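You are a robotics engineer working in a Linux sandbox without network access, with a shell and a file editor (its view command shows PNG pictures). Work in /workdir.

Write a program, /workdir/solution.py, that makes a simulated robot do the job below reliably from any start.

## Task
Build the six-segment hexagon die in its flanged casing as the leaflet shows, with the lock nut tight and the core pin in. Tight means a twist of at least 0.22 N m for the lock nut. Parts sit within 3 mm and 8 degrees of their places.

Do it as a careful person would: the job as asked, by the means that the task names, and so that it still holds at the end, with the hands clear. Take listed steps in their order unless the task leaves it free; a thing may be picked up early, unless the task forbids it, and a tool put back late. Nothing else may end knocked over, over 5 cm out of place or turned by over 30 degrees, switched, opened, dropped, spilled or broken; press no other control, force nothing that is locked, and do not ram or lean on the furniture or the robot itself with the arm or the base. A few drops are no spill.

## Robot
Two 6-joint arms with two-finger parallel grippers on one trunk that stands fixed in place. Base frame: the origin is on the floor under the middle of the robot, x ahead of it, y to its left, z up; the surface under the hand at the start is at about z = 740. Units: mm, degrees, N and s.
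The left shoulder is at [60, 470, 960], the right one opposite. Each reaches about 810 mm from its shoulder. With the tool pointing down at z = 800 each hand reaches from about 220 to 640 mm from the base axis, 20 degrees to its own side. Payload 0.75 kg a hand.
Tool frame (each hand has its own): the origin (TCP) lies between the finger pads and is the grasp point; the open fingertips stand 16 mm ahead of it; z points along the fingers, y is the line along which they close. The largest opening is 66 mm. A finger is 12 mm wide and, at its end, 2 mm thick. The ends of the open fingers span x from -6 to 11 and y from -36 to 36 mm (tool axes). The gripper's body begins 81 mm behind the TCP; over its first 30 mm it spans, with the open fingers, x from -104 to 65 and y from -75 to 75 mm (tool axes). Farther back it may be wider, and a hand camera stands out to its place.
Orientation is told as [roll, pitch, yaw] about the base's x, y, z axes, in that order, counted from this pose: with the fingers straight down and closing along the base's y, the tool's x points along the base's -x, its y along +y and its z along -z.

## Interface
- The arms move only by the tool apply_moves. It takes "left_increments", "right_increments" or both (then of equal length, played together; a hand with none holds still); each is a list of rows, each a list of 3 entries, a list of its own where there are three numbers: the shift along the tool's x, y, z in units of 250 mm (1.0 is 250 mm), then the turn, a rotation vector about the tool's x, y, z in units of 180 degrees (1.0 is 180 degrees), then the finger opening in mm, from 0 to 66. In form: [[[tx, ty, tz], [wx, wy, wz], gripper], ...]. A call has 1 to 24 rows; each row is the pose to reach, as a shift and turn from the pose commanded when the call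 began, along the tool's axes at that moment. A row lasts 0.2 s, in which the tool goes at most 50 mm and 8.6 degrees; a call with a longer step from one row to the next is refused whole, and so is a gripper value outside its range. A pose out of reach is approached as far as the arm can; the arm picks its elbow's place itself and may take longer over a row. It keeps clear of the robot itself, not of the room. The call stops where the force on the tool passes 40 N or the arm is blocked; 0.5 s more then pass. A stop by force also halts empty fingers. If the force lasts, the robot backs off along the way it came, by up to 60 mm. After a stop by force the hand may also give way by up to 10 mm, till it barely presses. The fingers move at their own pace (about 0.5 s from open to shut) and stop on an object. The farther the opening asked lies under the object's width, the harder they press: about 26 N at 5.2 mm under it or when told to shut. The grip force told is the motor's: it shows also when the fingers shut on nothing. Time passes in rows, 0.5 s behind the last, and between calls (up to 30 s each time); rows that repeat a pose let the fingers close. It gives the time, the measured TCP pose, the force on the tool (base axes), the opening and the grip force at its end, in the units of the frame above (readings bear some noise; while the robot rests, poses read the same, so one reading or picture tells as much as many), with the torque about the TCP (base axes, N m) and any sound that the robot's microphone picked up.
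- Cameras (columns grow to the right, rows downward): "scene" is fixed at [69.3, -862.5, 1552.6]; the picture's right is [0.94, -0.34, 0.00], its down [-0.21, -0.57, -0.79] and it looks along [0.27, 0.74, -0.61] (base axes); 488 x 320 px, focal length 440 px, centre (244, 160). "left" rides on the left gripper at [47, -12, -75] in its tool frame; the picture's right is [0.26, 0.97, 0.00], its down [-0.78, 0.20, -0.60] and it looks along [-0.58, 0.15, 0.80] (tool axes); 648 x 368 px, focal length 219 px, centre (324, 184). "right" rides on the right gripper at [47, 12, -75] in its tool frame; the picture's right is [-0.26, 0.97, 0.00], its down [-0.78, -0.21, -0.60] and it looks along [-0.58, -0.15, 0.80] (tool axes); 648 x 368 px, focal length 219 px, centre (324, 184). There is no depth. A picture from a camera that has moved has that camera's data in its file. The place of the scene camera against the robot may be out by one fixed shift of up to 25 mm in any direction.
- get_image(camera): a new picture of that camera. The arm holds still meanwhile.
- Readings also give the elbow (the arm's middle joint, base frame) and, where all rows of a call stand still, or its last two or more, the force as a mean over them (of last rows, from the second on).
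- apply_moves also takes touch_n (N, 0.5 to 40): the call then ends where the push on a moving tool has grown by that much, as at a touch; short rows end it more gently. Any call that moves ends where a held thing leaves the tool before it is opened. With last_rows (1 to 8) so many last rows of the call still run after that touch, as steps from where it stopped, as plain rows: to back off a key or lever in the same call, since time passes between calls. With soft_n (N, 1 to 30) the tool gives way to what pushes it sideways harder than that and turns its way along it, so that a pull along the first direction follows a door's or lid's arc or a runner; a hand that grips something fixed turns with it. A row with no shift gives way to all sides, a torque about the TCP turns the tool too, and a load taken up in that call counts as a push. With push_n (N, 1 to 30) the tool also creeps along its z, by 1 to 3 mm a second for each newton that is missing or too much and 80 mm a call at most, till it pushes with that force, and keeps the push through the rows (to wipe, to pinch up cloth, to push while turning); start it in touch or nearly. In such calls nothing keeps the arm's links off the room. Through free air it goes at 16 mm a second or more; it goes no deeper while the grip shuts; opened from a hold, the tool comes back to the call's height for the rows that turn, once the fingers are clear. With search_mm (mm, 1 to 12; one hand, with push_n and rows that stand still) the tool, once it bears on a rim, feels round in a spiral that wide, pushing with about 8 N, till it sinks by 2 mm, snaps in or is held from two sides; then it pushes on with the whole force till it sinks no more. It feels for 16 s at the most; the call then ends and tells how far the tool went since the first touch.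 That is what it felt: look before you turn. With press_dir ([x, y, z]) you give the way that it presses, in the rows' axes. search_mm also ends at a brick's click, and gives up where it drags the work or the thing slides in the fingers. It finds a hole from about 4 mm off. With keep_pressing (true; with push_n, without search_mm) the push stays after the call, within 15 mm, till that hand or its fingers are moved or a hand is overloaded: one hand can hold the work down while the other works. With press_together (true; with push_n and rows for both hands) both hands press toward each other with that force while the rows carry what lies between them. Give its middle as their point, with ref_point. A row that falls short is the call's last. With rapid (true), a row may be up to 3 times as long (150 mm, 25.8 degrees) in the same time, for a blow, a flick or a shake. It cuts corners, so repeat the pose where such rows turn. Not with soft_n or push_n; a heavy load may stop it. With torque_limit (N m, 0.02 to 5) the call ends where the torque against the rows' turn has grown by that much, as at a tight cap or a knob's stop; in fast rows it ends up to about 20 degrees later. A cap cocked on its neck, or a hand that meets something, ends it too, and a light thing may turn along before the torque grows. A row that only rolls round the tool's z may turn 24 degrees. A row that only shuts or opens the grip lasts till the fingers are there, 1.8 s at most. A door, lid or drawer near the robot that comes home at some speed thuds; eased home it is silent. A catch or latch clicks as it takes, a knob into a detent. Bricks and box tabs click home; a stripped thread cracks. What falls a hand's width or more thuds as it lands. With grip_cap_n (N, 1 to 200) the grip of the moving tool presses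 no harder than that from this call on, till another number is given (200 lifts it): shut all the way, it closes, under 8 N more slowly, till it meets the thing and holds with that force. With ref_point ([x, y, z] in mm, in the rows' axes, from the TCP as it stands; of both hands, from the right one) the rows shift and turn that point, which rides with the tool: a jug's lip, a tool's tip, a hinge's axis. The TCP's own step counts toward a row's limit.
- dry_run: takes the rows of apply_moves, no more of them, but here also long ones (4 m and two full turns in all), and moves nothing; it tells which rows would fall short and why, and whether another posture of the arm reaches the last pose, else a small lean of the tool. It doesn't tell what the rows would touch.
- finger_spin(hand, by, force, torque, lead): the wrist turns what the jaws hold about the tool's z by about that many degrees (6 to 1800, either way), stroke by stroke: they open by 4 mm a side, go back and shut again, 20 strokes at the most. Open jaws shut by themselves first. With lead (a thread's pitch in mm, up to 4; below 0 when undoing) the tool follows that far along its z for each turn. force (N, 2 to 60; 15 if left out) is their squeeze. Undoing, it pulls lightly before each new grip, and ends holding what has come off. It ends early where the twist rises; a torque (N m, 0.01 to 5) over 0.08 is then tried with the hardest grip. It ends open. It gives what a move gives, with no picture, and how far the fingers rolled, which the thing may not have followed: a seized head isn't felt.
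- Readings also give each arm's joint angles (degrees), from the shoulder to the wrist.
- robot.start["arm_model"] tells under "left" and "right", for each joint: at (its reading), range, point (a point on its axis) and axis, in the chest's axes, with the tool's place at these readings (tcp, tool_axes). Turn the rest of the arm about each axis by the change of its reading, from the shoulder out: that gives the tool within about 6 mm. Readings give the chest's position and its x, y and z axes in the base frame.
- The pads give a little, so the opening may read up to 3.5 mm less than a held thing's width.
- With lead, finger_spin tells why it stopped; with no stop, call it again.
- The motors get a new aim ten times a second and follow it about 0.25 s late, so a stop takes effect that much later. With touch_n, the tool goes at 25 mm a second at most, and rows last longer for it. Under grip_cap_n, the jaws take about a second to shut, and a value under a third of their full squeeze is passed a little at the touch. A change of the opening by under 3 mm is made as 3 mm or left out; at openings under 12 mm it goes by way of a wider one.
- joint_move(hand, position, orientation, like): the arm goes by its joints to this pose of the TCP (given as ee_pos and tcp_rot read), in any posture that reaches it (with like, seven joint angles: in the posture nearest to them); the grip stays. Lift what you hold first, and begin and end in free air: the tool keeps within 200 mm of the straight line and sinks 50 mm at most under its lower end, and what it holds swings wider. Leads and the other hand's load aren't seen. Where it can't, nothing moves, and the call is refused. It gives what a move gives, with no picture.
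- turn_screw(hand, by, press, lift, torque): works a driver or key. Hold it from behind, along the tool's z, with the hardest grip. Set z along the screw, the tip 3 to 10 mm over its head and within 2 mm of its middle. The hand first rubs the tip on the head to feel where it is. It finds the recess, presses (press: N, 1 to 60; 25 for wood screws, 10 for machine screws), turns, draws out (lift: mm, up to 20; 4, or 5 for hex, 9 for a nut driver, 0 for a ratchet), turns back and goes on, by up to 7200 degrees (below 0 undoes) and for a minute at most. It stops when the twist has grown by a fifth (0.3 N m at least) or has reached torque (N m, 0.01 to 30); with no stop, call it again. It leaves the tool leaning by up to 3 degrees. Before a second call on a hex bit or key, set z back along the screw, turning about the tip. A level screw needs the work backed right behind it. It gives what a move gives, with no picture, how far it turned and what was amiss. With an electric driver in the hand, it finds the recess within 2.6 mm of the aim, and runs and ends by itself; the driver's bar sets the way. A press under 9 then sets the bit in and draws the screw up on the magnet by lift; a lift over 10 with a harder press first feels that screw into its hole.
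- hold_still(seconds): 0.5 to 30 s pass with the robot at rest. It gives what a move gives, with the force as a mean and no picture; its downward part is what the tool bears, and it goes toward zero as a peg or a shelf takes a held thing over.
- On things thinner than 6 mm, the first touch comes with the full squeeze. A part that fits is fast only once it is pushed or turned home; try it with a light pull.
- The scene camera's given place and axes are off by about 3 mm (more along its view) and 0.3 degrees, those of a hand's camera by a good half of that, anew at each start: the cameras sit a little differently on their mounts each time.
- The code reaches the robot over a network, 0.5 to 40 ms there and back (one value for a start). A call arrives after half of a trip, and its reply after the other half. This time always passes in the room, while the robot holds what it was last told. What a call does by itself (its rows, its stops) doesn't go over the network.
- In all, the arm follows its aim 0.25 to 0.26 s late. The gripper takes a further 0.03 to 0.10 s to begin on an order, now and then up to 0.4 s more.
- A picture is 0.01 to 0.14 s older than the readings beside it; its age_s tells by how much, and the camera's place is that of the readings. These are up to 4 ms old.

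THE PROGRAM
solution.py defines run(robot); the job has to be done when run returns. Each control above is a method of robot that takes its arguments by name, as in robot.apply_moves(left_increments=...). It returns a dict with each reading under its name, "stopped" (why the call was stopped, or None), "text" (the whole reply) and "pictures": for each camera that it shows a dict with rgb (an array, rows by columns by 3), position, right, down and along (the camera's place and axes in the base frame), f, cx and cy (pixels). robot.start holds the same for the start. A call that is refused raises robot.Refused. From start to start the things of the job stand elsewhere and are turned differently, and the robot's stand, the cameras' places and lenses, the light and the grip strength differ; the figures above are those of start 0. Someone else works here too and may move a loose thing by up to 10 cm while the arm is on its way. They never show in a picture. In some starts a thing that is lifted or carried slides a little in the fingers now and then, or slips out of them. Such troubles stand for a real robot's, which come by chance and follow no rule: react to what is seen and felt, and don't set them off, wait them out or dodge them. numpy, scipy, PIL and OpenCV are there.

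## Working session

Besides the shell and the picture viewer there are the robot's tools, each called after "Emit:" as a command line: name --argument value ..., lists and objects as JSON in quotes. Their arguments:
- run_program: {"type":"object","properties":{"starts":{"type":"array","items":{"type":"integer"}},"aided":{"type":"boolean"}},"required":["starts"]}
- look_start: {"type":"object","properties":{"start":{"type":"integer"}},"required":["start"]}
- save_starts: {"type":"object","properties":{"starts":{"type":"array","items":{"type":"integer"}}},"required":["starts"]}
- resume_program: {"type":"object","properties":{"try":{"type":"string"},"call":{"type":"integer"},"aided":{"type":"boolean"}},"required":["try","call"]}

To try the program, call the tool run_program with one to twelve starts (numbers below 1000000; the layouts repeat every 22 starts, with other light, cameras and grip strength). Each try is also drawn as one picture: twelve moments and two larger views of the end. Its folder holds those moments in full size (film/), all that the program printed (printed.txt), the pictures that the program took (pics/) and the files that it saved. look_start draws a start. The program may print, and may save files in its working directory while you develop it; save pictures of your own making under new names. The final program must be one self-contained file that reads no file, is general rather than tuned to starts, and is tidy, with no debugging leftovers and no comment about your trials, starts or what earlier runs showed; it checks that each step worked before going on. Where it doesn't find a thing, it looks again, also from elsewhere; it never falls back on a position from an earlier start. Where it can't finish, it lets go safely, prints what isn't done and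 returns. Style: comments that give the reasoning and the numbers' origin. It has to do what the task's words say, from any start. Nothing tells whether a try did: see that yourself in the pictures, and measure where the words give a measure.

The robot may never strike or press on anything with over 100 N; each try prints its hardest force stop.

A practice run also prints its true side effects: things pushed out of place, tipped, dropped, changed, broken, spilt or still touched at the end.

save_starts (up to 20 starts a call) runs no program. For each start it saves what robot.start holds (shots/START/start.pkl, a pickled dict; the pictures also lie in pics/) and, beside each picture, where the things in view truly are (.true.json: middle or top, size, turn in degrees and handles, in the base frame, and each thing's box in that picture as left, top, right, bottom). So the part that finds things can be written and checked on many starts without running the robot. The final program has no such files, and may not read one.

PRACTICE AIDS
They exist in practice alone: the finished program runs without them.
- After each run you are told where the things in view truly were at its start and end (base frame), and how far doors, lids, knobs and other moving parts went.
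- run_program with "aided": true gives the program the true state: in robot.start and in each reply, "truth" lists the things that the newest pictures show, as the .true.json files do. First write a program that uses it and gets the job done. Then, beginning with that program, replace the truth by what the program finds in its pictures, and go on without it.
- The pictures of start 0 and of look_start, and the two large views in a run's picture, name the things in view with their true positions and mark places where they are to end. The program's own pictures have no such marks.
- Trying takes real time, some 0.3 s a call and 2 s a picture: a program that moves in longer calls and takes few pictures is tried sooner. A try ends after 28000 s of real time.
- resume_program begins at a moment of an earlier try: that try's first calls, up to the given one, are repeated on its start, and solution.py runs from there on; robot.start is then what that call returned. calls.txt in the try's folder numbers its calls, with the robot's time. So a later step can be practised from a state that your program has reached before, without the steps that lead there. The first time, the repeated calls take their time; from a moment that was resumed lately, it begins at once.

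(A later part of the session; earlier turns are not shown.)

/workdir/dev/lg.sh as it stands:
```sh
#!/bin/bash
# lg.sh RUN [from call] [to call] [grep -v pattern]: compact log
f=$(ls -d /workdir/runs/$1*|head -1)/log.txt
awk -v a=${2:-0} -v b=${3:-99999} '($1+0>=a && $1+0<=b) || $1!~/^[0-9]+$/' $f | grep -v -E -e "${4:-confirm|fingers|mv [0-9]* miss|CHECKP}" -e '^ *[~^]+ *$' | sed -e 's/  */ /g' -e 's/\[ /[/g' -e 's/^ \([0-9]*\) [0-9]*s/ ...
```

```bash
cd /workdir && for s in 2 6; do echo == $s; grep -E "TROUBLE|SLIP|> (build|pick|shift|place_c|slide|seek|free_h|fell|drag|inspect|forget)" runs/021_start$s/log.txt | sed -e 's/  */ /g' | cut -c1-120 | uniq | awk -v s=$s '$1<(s==2?330:700) && $1>(s==2?0:380)' | head -60; done
```

```text
== 2
 58 93s > place_casing
 58 93s > slide left casing@[513.3 42.6 757.1] grip(lean 20 w 50) [480.0 130.0 740.0] y104
 73 149s > build ejector
 73 149s > place_casing
 73 149s > shift (ejector@[ 469.3 -170.3 759.0])
 73 149s > pick right ejector@[ 469.3 -170.3 759.0] grip(lean 0 w 13)
 96 187s > build ejector
 96 187s > pick left ejector@[349.3 18.1 759.0] grip(lean 0 w 13)
 164 318s TROUBLE the ejector does not go in
 164 318s > free_hand left
 176 334s > build ejector
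 176 334s > pick left ejector@[374.4 39.8 759.0] grip(lean 0 w 13)
 201 378s > forget casing@[480.4 122.6 757.3]
 201 378s TROUBLE the casing is not where it was
 201 378s > seek casing [480.4 122.6 740.0]
 212 399s SLIP at (array([480.0, 122.4, 949.9]), 'ejector') [476.8, 123.7, 866.5] [261.5, -425.1, 997.7]
 213 400s TROUBLE the left arm's move ended early (stopped in row 12 (left hand): the held thing left the tool; the comm
 213 400s > forget ejector@[476.1 122.7 845.9]
 215 402s > seek ejector [476.1 122.7 740.0]
 225 418s > fell_in ejector [476.1 122.7 740.0]
== 6
 387 679s > build segment
 387 679s > shift (segment@[313.8 124.5 746.2],segment@[ 314.1 -156.1 746.0],segment@[603.2 5.8 754.0])
 387 679s > pick left segment@[314.2 124.1 746.2] grip(lean 90 w 27)
 415 725s > build segment
 415 725s > shift (segment@[300.8 148.1 746.0],segment@[ 314.1 -156.1 746.0],segment@[603.2 5.7 754.0])
 415 725s > pick left segment@[300.5 148.6 746.0] grip(lean 55 w 21)
 444 776s > build segment
 444 776s > pick left segment@[324.7 135.2 754.0] grip(lean 0 w 12)
 477 829s > build segment
 477 829s > shift (segment@[ 314.1 -156.0 746.0],segment@[603.2 5.7 754.0])
 477 829s > pick right segment@[ 314.1 -156.0 746.0] grip(lean 90 w 27)
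 502 871s > build segment
 502 871s > shift (segment@[ 293.2 -117.9 746.2],segment@[603.3 5.6 754.0])
 502 871s > pick right segment@[ 293.1 -118.4 746.2] grip(lean 90 w 27)
 525 910s > build segment
 525 910s > shift (segment@[ 300.9 -164.3 746.0],segment@[603.3 5.6 754.0])
 525 910s > pick right segment@[ 301.2 -163.8 746.0] grip(lean 60 w 21)
 550 950s > build segment
 550 950s > pick right segment@[ 311.3 -190.9 754.0] grip(lean 0 w 12)
 558 963s > forget segment@[ 312.1 -191.1 753.9]
 558 963s TROUBLE the segment is not where it was
 558 963s > seek segment [ 312.1 -191.1 740.0]
 569 982s > inspect (v101,v102,v103) segment@[ 312.5 -190.3 754.0]
 569 982s > build segment
 569 982s > pick right segment@[ 311.8 -189.5 754.0] grip(lean 0 w 12)
 606 1050s > build segment
 606 1050s > shift (segment@[603.3 5.6 754.0])
 606 1050s > pick left segment@[603.3 5.6 754.0] grip(lean 45 w 18)
 621 1077s TROUBLE the fingers did not get round the segment
 621 1077s > build segment
 621 1077s > shift (segment@[601.2 4.0 753.9])
 621 1077s > pick left segment@[601.2 4.0 753.9] grip(lean 45 w 18)
 633 1094s TROUBLE the fingers did not get round the segment
 633 1094s > build segment
 633 1094s > shift (segment@[596.7 3.1 753.9])
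 633 1094s > pick right segment@[596.7 3.1 753.9] grip(lean 45 w 12)
 650 1124s TROUBLE the fingers did not get round the segment
 650 1124s > build segment
 650 1124s > shift (segment@[592.6 3.3 753.9])
 650 1124s > pick right segment@[592.6 3.3 753.9] grip(lean 45 w 12)
 665 1145s TROUBLE the fingers did not get round the segment
 665 1145s > build segment
 665 1145s > shift (segment@[590.4 6.3 753.9])
 665 1145s > pick right segment@[590.4 6.3 753.9] grip(lean 45 w 12)
 678 1163s TROUBLE the fingers did not get round the segment
 678 1163s > build segment
 678 1163s > shift (segment@[588.1 7.8 753.9])
 678 1163s > pick left segment@[588.1 7.8 753.9] grip(lean 45 w 18)
```

```bash
cd /workdir && W=170 dev/lg.sh 021_start6 606 665 'confirm|CHECKP|truth' | head -70; W=170 dev/lg.sh 021_start6 551 558 'CHECKP|truth'; grep -B6 "TROUBLE the nut is not" runs/021_start13/log.txt runs/021_start21/log.txt -h| sed -e 's/  */ /g' | cut -c1-140
```

```text
606 > build segment
606 > shift (segment@[603.3 5.6 754.0])
606 > pick left segment@[603.3 5.6 754.0] grip(lean 45 w 18)
612 fingers 34 -> 34.0 0.1
613 adj v108 tool [0.4 -0.1 -0.3 0.0 0.0 0.0] seg 0.39 d1.0
614 mv 18 miss [0.2 -2.2 2.1 -0.1 -0.2 0.1] F [-0.9 -0.1 0.4]
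615 adj v109 tool [0.2 -0.0 -0.2 -0.0 0.0 -0.0] seg 0.36 d0.3
616 mv 6 miss [-1.1 -1.0 -0.3 -0.1 0.0 -0.3] F [0.5 -1.5 -0.4]
617 mv 14 c miss [1.6 -0.3 -0.8 -0.1 0.0 0.1] F [0.4 -0.1 0.2]
618 mv 2 miss [0.1 0.3 0.3 0.1 0.3 -0.0] F [3.7 -1.3 -1.5]
619 fingers 0 -> 10.7 33.2
620 fingers 34 -> 33.7 0.1
621 mv 36 c miss [0.3 0.0 3.9 -0.1 -0.2 0.1] F [-0.2 -0.2 -0.5]
621 TROUBLE the fingers did not get round the segment
621 TROUBLE the fingers did not get round the segment
621 TROUBLE the fingers did not get round the segment
621 > build segment
621 > shift (segment@[601.2 4.0 753.9])
621 > pick left segment@[601.2 4.0 753.9] grip(lean 45 w 18)
623 fingers 34 -> 33.7 0.2
624 mv 3 miss [-0.6 0.1 2.4 0.2 -0.1 -0.1] F [4.1 -2.5 -1.4]
625 adj v110 tool [0.3 0.0 -0.2 -0.0 0.0 -0.0] seg 0.37 d1.5
626 mv 15 miss [-0.1 0.4 0.3 -0.2 -0.1 0.1] F [0.4 -0.7 -0.2]
627 adj v111 tool [0.1 -0.0 -0.2 -0.0 0.0 -0.0] seg 0.41 d0.9
628 mv 6 miss [-2.4 -0.9 -1.7 0.1 0.2 -0.2] F [2.5 -1.3 -0.1]
629 mv 3 miss [-0.7 0.0 -1.1 0.0 0.1 0.1] F [-0.1 0.8 -0.1]
630 mv 14 c miss [0.5 0.4 0.5 -0.2 -0.2 0.1] F [-2.8 1.4 1.2]
631 fingers 0 -> 10.7 32.9
632 fingers 34 -> 33.7 0.1
633 mv 36 c miss [-0.4 -1.3 5.7 -0.4 -0.1 -0.0] F [0.8 -0.1 -1.2]
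633 TROUBLE the fingers did not get round the segment
633 TROUBLE the fingers did not get round the segment
633 TROUBLE the fingers did not get round the segment
633 > build segment
633 > shift (segment@[596.7 3.1 753.9])
633 > pick right segment@[596.7 3.1 753.9] grip(lean 45 w 12)
639 fingers 28 -> 28.0 0.0
640 mv 3 miss [0.6 -0.3 2.1 0.0 -0.4 0.0] F [-0.5 -1.2 0.2]
641 adj v112 tool [1.0 0.0 1.1 -0.1 0.1 0.1] seg 0.29 d5.8
642 mv 13 miss [0.2 -0.3 1.7 0.2 -0.3 0.2] F [-0.8 -0.3 0.6]
643 adj v113 tool [-0.5 -0.1 -0.7 0.0 -0.0 -0.0] seg 0.43 d1.4
644 mv 6 miss [-0.4 -0.3 -0.7 0.2 0.1 -0.1] F [-0.9 -0.6 -0.8]
645 mv 14 c miss [0.1 0.2 1.6 -0.0 -0.1 0.1] F [-1.7 -2.0 0.8]
646 mv 2 miss [-0.1 0.5 1.6 0.2 0.1 -0.0] F [1.7 1.8 -2.0]
647 mv 2 miss [0.1 -0.2 1.2 -0.1 -0.0 0.0] F [1.2 0.1 -0.8]
648 fingers 0 -> 17.0 33.2
649 fingers 28 -> 28.0 0.0
650 mv 37 c miss [1.0 -0.1 6.5 0.5 -0.2 -0.3] F [1.9 1.0 -1.5]
650 TROUBLE the fingers did not get round the segment
650 TROUBLE the fingers did not get round the segment
650 TROUBLE the fingers did not get round the segment
650 > build segment
650 > shift (segment@[592.6 3.3 753.9])
650 > pick right segment@[592.6 3.3 753.9] grip(lean 45 w 12)
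653 fingers 28 -> 28.0 0.0
654 adj v114 tool [-0.3 0.0 -0.3 -0.0 -0.0 0.0] seg 0.41 d1.8
655 mv 17 miss [-0.7 0.7 -4.1 -0.3 -0.0 -0.1] F [-0.9 -0.1 -0.1]
656 mv 4 miss [1.0 -0.2 -0.1 0.0 -0.1 0.1] F [-1.8 -0.7 0.3]
657 adj v115 tool [-0.4 -0.1 -0.5 0.0 0.0 -0.0] seg 0.45 d0.6
658 mv 7 miss [1.6 0.6 0.3 -0.2 -0.2 -0.1] F [-0.9 -1.2 0.8]
659 mv 14 c miss [-0.3 -1.5 -1.0 -0.1 -0.1 0.0] F [-1.6 -1.1 0.3]
660 mv 2 miss [-2.0 -2.5 -2.6 -0.4 0.5 -0.1] F [1.1 1.5 1.1]
661 mv 4 miss [-0.9 -1.6 -1.2 -0.2 0.2 0.0] F [1.3 0.1 0.1]
662 mv 2 miss [0.2 0.5 1.6 0.1 -0.0 0.1] F [-1.3 -0.9 0.4]
663 fingers 0 -> 17.2 33.1
664 fingers 28 -> 28.1 0.0
665 mv 37 c miss [0.3 -0.9 3.3 0.3 0.1 -0.2] F [3.3 2.7 -0.5]
665 TROUBLE the fingers did not get round the segment
665 TROUBLE the fingers did not get round the segment
665 TROUBLE the fingers did not get round the segment
555 fingers 28 -> 27.7 0.1
556 > confirm (v99) segment@[311.3 -190.9 754.0]
556 adj v99 tool [0.0 0.1 -0.5 -0.2 -0.0 -0.0] nut 0.39 d0.0 seg 0.32 d0.5
556 < confirm 0.32 
557 mv 18 miss [-0.0 0.2 1.2 0.2 -0.2 -0.3] F [0.1 1.0 -1.5]
558 > confirm (v100) segment@[312.0 -190.1 754.0]
558 adj v100 tool [0.1 -0.2 -0.5 -0.2 0.0 0.0] nut 0.54 d0.0 seg 0.24 d1.2
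558 < confirm 0.24 
558 > forget segment@[312.1 -191.1 753.9]
558 TROUBLE the segment is not where it was
558 TROUBLE the segment is not where it was
558 > seek segment [312.1 -191.1 740.0]
 377 619s > pick right nut@[ 493.1 -141.8 755.1] grip(lean 0 w 58)
 380 625s fingers 66 -> 65.9 0.0
 381 625s > confirm (v70) nut@[ 493.1 -141.8 755.1]
 381 625s adj v70 tool [ 0.1 0.0 0.0 0.0 0.0 -0.0] nut 0.01 d0.8
 381 625s < confirm 0.01 
 381 625s > forget nut@[ 493.3 -141.1 755.1]
 381 625s TROUBLE the nut is not where it was
 381 625s TROUBLE the nut is not where it was
--
 455 778s fingers 66 -> 65.5 0.1
 456 778s > confirm (v77) nut@[ 425.9 -159.5 754.9]
 456 778s adj v77 tool [-0.4 -0.7 0.7 0.1 -0.2 -0.0] nut 0.01 d3.6
 456 778s truth rin z782 t0[-0.3 -0.3 0.3] seg z776 t0[-0.4 1.1 0.1] eje z767 t0[-1.0 -0.0 0.0] seg z776 t0[-0.1 -0.2 -0.1] seg z776 t0[-0.3
 456 778s < confirm 0.01 
 456 778s > forget nut@[ 429.1 -158.2 754.9]
 456 778s TROUBLE the nut is not where it was
 456 778s TROUBLE the nut is not where it was
```

```bash
cd /workdir && python3 dev/ov.py 021_start6 3 240,40,400,200 108 109 113 108p 109p 113p 99 100 100p; cp v/a.png v/b.png; python3 dev/ov.py 021_start13 2 150,0,500,250 70 70p; cp v/a.png v/c.png;  python3 dev/ov.py 021_start21 2 150,0,500,250 77 77p; python3 -c "
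import cv2,numpy as np
cv2.imwrite('v/a.png',np.vstack([cv2.imread('v/c.png'),cv2.imread('v/a.png')]))"
```

```text
(no output)
```

View /workdir/v/b.png

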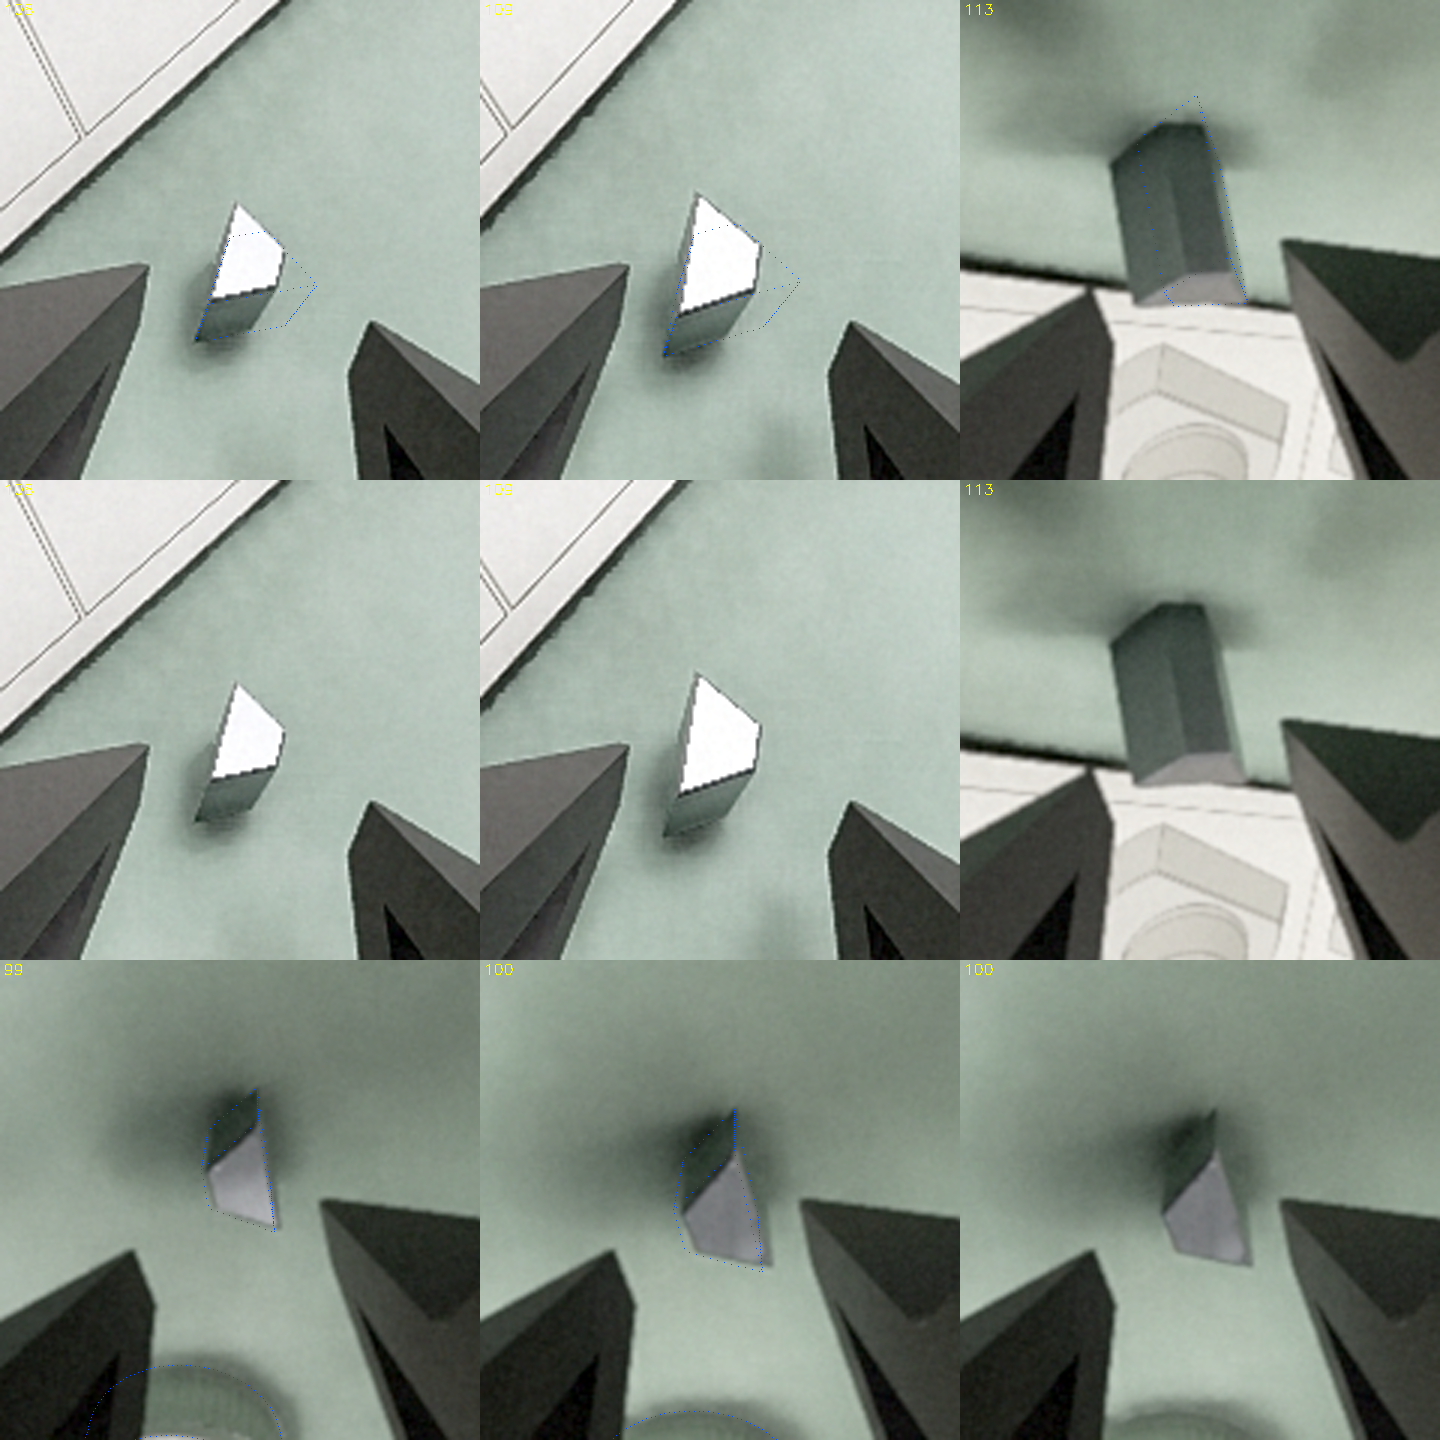

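View /workdir/v/a.png

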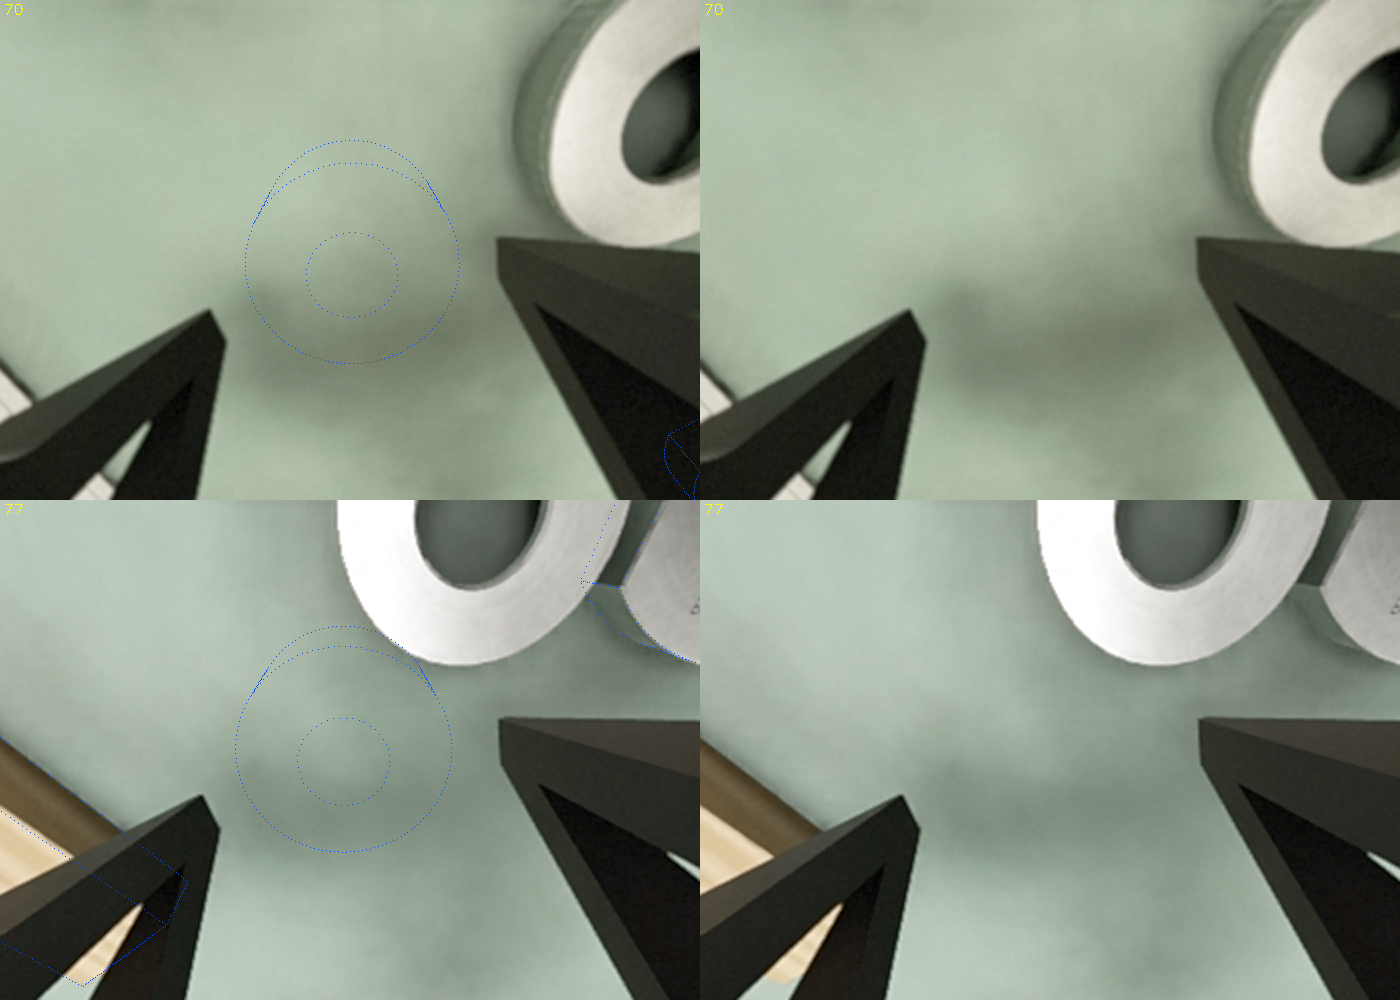

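```bash
cd /workdir && for f in runs/0*/log.txt; do grep -E "SLIP|left the tool|> pick" $f | awk -v f=${f:5:11} '/> pick/{n++; p=$0} /!!/{print f, n, p, "=>", $1, $2, s; s=""} /SLIP/{s=$0}' ; done | sed -e 's/  */ /g' -e 's/grip(lean/(/; s/array//' | cut -c1-210; grep -c thud runs/021*/log.txt
```

```text
014_start0/ 4 138 245s > pick right segment@[325.2 -8.5 753.9] ( 0 w 12) => 149 264s 
014_start0/ 5 161 283s > pick right segment@[324.9 -9.0 754.0] ( 0 w 12) => 174 305s 
020_start6/ 7 242 425s > pick left segment@[446.1 28.3 753.9] ( 10 w 12) => 256 444s 256 444s SLIP at (([448.5, 28.0, 779.9]), 'segment') [441.9, 29.4, 804.3] [255.4, -425.0, 997.0]
020_start6/ 9 307 530s > pick left segment@[425.5 41.8 746.2] ( 90 w 27) => 321 554s 321 554s SLIP at (([423.2, 39.1, 785.0]), 'segment') [418.4, 37.4, 828.1] [255.4, -425.0, 997.0]
021_start0/ 7 376 682s > pick right segment@[325.8 -9.7 754.0] ( 0 w 12) => 389 702s 389 702s SLIP at (([323.7, -6.5, 803.4]), 'segment') [272.5, 424.2, 995.3] [330.7, 2.3, 836.6]
021_start0/ 9 429 762s > pick right segment@[329.0 -8.4 754.0] ( 0 w 12) => 440 778s 440 778s SLIP at (([326.6, -4.1, 779.6]), 'segment') [272.5, 424.2, 995.3] [333.3, 4.2, 802.2]
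021_start13 10 333 552s > pick right nut@[ 493.2 -138.7 755.0] ( 0 w 58) => 344 569s 344 569s SLIP at (([ 494.2, -139.5, 770.4]), 'nut') [255.5, 431.7, 993.4] [487.2, -134.1, 794.9]
021_start13 11 357 589s > pick right nut@[ 494.9 -140.4 755.1] ( 0 w 58) => 366 602s 366 602s SLIP at (([ 494.5, -139.7, 770.5]), 'nut') [255.5, 431.7, 993.4] [488.4, -134.8, 796.5]
021_start2/ 3 176 334s > pick left ejector@[374.4 39.8 759.0] ( 0 w 13) => 212 399s 212 399s SLIP at (([480.0, 122.4, 949.9]), 'ejector') [476.8, 123.7, 866.5] [261.5, -425.1, 997.7]
021_start6/ 4 178 335s > pick left segment@[380.0 43.4 754.0] ( 0 w 12) => 191 356s 191 356s SLIP at (([376.9, 42.0, 803.4]), 'segment') [373.8, 40.3, 837.9] [257.7, -424.7, 996.3]
021_start6/ 9 352 617s > pick right segment@[ 329.7 -165.6 754.0] ( 0 w 12) => 365 639s 365 639s SLIP at (([ 331.7, -162.4, 805.0]), 'segment') [257.9, 424.7, 1000.8] [329.3, -164.5, 838.8]
runs/021_start0/log.txt:0
runs/021_start13/log.txt:0
runs/021_start2/log.txt:0
runs/021_start20/log.txt:0
runs/021_start21/log.txt:0
runs/021_start6/log.txt:0
```

```bash
cd /workdir && for s in 0 13 20 21; do echo == $s; grep -E "roll|nut at|tighten" runs/021_start$s/log.txt | sed -e 's/  */ /g' -e "s/'//g; s/{push_n://; s/, torque_limit: 0.15}/L/; s/}//" | cut -d' ' -f4- | cut -c1-100 | grep -v "nut at" | tail -9; done; W=150 dev/lg.sh 021_start0 596 608 'confirm|CHECKP|truth|fingers' | tail -8; W=150 dev/lg.sh 021_start20 468 500 'confirm|CHECKP'
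```

```text
== 0
roll 228  6L -> 0.11 F [-3.0 -7.2 9.2] z 60.6 q 113
roll 228  6L -> 0.13 F [-2.1 -6.8 8.1] z 60.6 q 114
roll 228  6L -> 0.07 F [-1.9 -5.7 9.1] z 59.7 q 114
roll 228  6L -> 0.11 F [-1.9 -5.5 10.3] z 56.7 q 114
roll 228  6L -> 0.11 F [-2.3 -6.4 8.1] z 55.8 q 114
roll 228  6L -> None F [-1.7 -1.3 0.4] z 56.6 q -68
> tighten right nut@[309.4 -14.7 782.0]
roll 16  7 -> 0.4 F [-0.7 -5.3 7.4] z 55.1 q -45
roll 8  8 -> 0.46 F [-0.4 -2.5 9.6] z 54.5 q -37
== 13
roll 228  6L -> 0.12 F [-3.0 -6.9 10.4] z 61.3 q 114
roll 228  6L -> 0.08 F [-1.3 -4.0 8.7] z 59.9 q 113
roll 228  6L -> 0.11 F [-1.6 -4.2 8.7] z 58.5 q 113
roll 228  6L -> 0.08 F [-2.2 -5.4 12.7] z 56.4 q 113
roll 228  6L -> None F [-0.4 0.9 0.0] z 56.9 q 72
> tighten right nut@[333.4 -3.6 781.2]
roll 16  7 -> 0.47 F [-0.6 -1.5 8.3] z 54.7 q -46
roll 8  8 -> 0.41 F [-2.7 -4.7 8.5] z 54.0 q -37
== 20
roll 228  6L -> None F [-0.5 1.8 1.9] z 54.5 q 67
> tighten left nut@[332.6 -11.4 781.2]
roll 16  7 -> 0.4 F [-3.2 4.1 7.0] z 52.8 q -45
roll 8  8 -> 0.25 F [-2.1 4.6 9.6] z 50.9 q -37
roll 8  9 -> 0.16 F [-2.9 4.5 11.0] z 48.7 q -29
roll 16  10 -> 0.36 F [-3.8 7.6 10.2] z 52.8 q -45
roll 8  10 -> 0.3 F [-2.7 4.1 10.8] z 50.2 q -37
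roll 8  11 -> 0.15 F [-3.2 6.2 12.4] z 46.7 q -29
roll 16  12 -> 0.27 F [-2.6 3.8 11.2] z 49.9 q -45
== 21
roll 228  6L -> 0.05 F [-3.5 -4.3 8.3] z 61.3 q 113
roll 228  6L -> 0.07 F [-3.5 -5.2 8.0] z 59.6 q 113
roll 228  6L -> 0.13 F [-4.1 -5.9 11.9] z 57.9 q 113
roll 228  6L -> 0.06 F [-4.6 -5.6 9.8] z 57.5 q 113
roll 228  6L -> None F [-0.1 0.2 2.4] z 55.0 q 73
> tighten right nut@[ 315.5 -194.9 780.9]
roll 16  7 -> 0.36 F [-2.1 -2.6 4.6] z 54.9 q -46
roll 8  8 -> 0.42 F [-0.9 -2.3 6.9] z 54.2 q -38
604 > set_down left [456.0 100.0 740.0] y60
607 adj v115 tool [0.0 0.0 0.0 0.0 0.0 0.0] seg* 0.82 d1.5
607 held [10.0 0.2 15.7 25.6 26.1 86.8] open 10.9
607 TROUBLE out of the left arm's reach
607 TROUBLE out of the left arm's reach
607 TROUBLE out of the left arm's reach
607 > free_hand left
608 mv 1 c miss [-0.3 -0.0 -0.8 0.0 0.1 -0.3] F [0.1 0.0 -1.2]
468 mv 2 miss [-0.5 -0.4 2.1 -0.2 0.1 0.0] F [1.9 1.2 -0.7]
469 mv 2 miss [0.8 0.5 1.9 0.1 -0.3 0.0] F [-1.6 -0.3 -1.0]
470 mv 2 miss [-0.7 -0.1 1.8 -0.1 0.2 0.0] F [3.6 1.7 -0.4]
471 fingers 0 -> 10.8 21.9
472 mv 30 c miss [0.9 0.2 4.4 0.2 -0.3 0.0] F [6.0 2.5 -0.3]
472 > insert right [0.0 0.0 8.0] y120 56 46 56 0 0
476 adj v78 tool [0.2 0.1 0.7 0.1 -0.1 -0.0] pin* 0.66 d2.7
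476 held [6.8 1.1 58.7 -0.9 6.7 0.0] open 10.8
476 truth rin z782 t0[0.0 1.0 -0.0] seg z776 t0[0.8 0.8 0.0] seg z776 t0[0.9 0.9 0.0] seg z776 t0[-0.0 0.6 -0.0] seg z776 t0[0.5 0.6 -0.0] nut z781 t0
477 mv 5 miss [0.6 -2.4 -0.4 -0.3 -0.1 0.1] F [2.4 2.9 -0.1]
478 adj v79 tool [0.2 -0.0 0.7 0.1 -0.1 -0.0] pin* 0.59 d2.4
478 held [2.6 1.7 58.8 -1.6 2.8 0.0] open 10.8
478 truth rin z782 t0[0.0 1.0 -0.0] seg z776 t0[0.8 0.8 0.0] seg z776 t0[1.1 1.1 0.0] seg z776 t0[0.0 0.7 -0.0] seg z776 t0[0.4 0.6 -0.0] nut z781 t0[
479 mv 12 miss [1.4 0.3 -1.1 0.2 -0.0 -0.0] F [-0.4 0.6 0.5]
480 mv 2 miss [-0.0 -1.1 -0.2 -0.1 0.1 -0.0] F [1.8 2.4 -1.6]
481 mv 1 miss [0.7 -0.2 0.6 -0.1 -0.1 -0.1] F [0.8 1.9 -0.1]
481 > sink right [340.0 -17.8 851.1] y-175 0
482 mv 8 c miss [-0.2 -1.2 -6.0 -0.6 0.4 0.1] F [-2.0 -2.3 2.4]
484 < sink True [1.0 -1.1 -1.7 -0.1 -0.2 -0.2]
484 > sink right [340.0 -17.8 820.1] y-175 0
485 mv 33 c miss [0.1 -1.2 -3.4 -0.2 0.1 0.1] F [0.7 2.0 1.2]
486 < sink True [0.5 -1.3 -1.9 -0.1 0.1 0.1]
486 > let_go right 12
487 fingers 24 -> 24.8 0.0
488 mv 22 c miss [1.2 1.8 -0.0 0.3 -0.2 0.1] F [-1.7 -1.9 -1.0]
488 > shows_in_seat right pin@[337.4 -18.3 781.1] 0.28
489 fingers 45 -> 44.8 0.0
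490 adj v80 tool [-0.1 0.0 0.6 0.0 -0.1 -0.0] cas 0.79 d0.5
490 truth rin z782 t0[0.0 1.0 -0.0] seg z776 t0[0.9 0.8 0.0] seg z776 t0[-0.1 1.0 -0.0] seg z776 t0[-0.1 0.6 -0.0] seg z776 t0[0.4 0.6 -0.0] nut z781 
490 < shows_in_seat True 
```

```bash
cd /workdir && for s in 0 13 20 21; do grep -E "pin\*" -A1 runs/021_start$s/log.txt | sed -e 's/  */ /g' | cut -d' ' -f4- | grep -v "^$" | tr '\n' ' ' | sed 's/tool \[[^]]*\]//g' | cut -c1-330; echo; grep -A30 "> insert .* 56 46" runs/021_start$s/log.txt | grep -E "< sink|mv [0-9]+ c" | sed -e 's/  */ /g' | cut -d' ' -f4- | cut -c1-50 | tr '\n' '|'; echo; done; python3 dev/ov.py 021_start20 4 270,70,380,190 78 79 79p; cp v/a.png v/c.png;  python3 dev/ov.py 021_start13 4 270,70,380,190 90 91 91p; python3 -c "
import cv2,numpy as np
cv2.imwrite('v/a.png',np.vstack([cv2.imread('v/c.png'),cv2.imread('v/a.png')]))"
```

```text
adj v145  pin* 0.75 d1.2 held [ 11.6 -0.6 60.3 16.5 -0.6 179.2] open 10.5 -- adj v146  pin* 0.76 d0.8 held [ 10.8 -0.8 60.5 15.3 -0.7 179.3] open 10.5 -- adj v147  pin* 0.73 d3.7 held [ 12.4 -0.8 60.4 17.5 -0.8 179.0] open 10.5 -- adj v148  pin* 0.76 d0.3 held [ 12.5 -0.5 60.3 17.8 -0.4 179.0] open 10.5 

mv 10 c miss [ 0.0 -2.7 -5.5 -0.7 0.3 -0.0] F [0.7|< sink False [-1.1 -2.3 -5.3 -0.6 0.3 -0.1]|mv 4 c miss [ 0.3 0.3 1.4 -0.2 -0.1 0.1] F [-0.8 1|mv 16 c miss [ 0.3 1.9 1.6 0.3 -0.0 0.2] F [-1.5 -|mv 8 c miss [-0.3 -0.1 -3.7 -0.3 0.2 -0.1] F [-0.5|< sink True [-0.5 0.3 0.1 -0.2 0.1 -0.1]|mv 31 c miss [-0.6 0.3 -0.9 -0.1 0.1 -0.2] F [-0.1|< sink True [-0.6 0.3 -0.9 -0.1 0.1 -0.2]|
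adj v88  pin* 0.43 d2.4 held [ 1.1 0.8 62.5 2.8 1.2 180.0] open 10.6 -- adj v89  pin* 0.54 d1.6 held [ 4.3 1.8 62.7 -7.8 -2.6 -179.8] open 10.6 -- adj v90  pin* 0.35 d1.0 held [ 4.5 2.5 63.3 -8.4 -3.6 -179.7] open 10.6 -- adj v91  pin* 0.35 d1.0 held [ 3.8 3.0 63.8 -7.8 -4.4 -179.7] open 10.6 

mv 9 c miss [-0.2 -1.1 -4.0 -0.2 0.1 -0.1] F [-0.2|< sink False [ 0.1 -1.4 -4.0 -0.6 0.2 -0.2]|mv 5 c miss [ 0.8 0.9 0.1 0.1 -0.0 -0.0] F [-0.6 -|mv 15 c miss [-0.1 -0.6 1.4 -0.1 0.2 0.2] F [2.4 4|mv 9 c miss [-0.2 -1.1 -2.6 -0.4 0.1 0.0] F [0.3 0|< sink True [ 2.6 -2.3 1.4 -0.2 0.0 -0.3]|mv 30 c miss [-0.8 -1.9 -3.8 -0.4 0.1 0.2] F [1.2 |< sink True [-0.6 -1.9 -1.1 -0.4 0.2 0.1]|
adj v78  pin* 0.66 d2.7 held [ 6.8 1.1 58.7 -0.9 6.7 0.0] open 10.8 -- adj v79  pin* 0.59 d2.4 held [ 2.6 1.7 58.8 -1.6 2.8 0.0] open 10.8 

mv 8 c miss [-0.2 -1.2 -6.0 -0.6 0.4 0.1] F [-2.0 |< sink True [ 1.0 -1.1 -1.7 -0.1 -0.2 -0.2]|mv 33 c miss [ 0.1 -1.2 -3.4 -0.2 0.1 0.1] F [0.7 |< sink True [ 0.5 -1.3 -1.9 -0.1 0.1 0.1]|mv 22 c miss [ 1.2 1.8 -0.0 0.3 -0.2 0.1] F [-1.7 |
adj v95  pin* 0.67 d0.6 held [ 10.9 0.1 59.3 -16.5 -0.3 -179.2] open 10.4 -- adj v96  pin* 0.71 d0.6 held [ 10.5 -0.2 59.5 16.0 -0.2 179.3] open 10.4 

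mv 8 c miss [-0.2 -0.6 -0.4 -0.1 -0.0 0.0] F [ 1.0|< sink True [-0.2 -0.6 -0.4 -0.1 -0.0 0.0]|mv 31 c miss [ 0.1 -0.3 -0.3 -0.1 0.1 -0.1] F [ 1.|< sink True [ 0.1 -0.3 -0.3 -0.1 0.1 -0.1]|mv 22 c miss [-0.0 -0.3 -1.6 -0.1 0.1 -0.3] F [ 0.|
```

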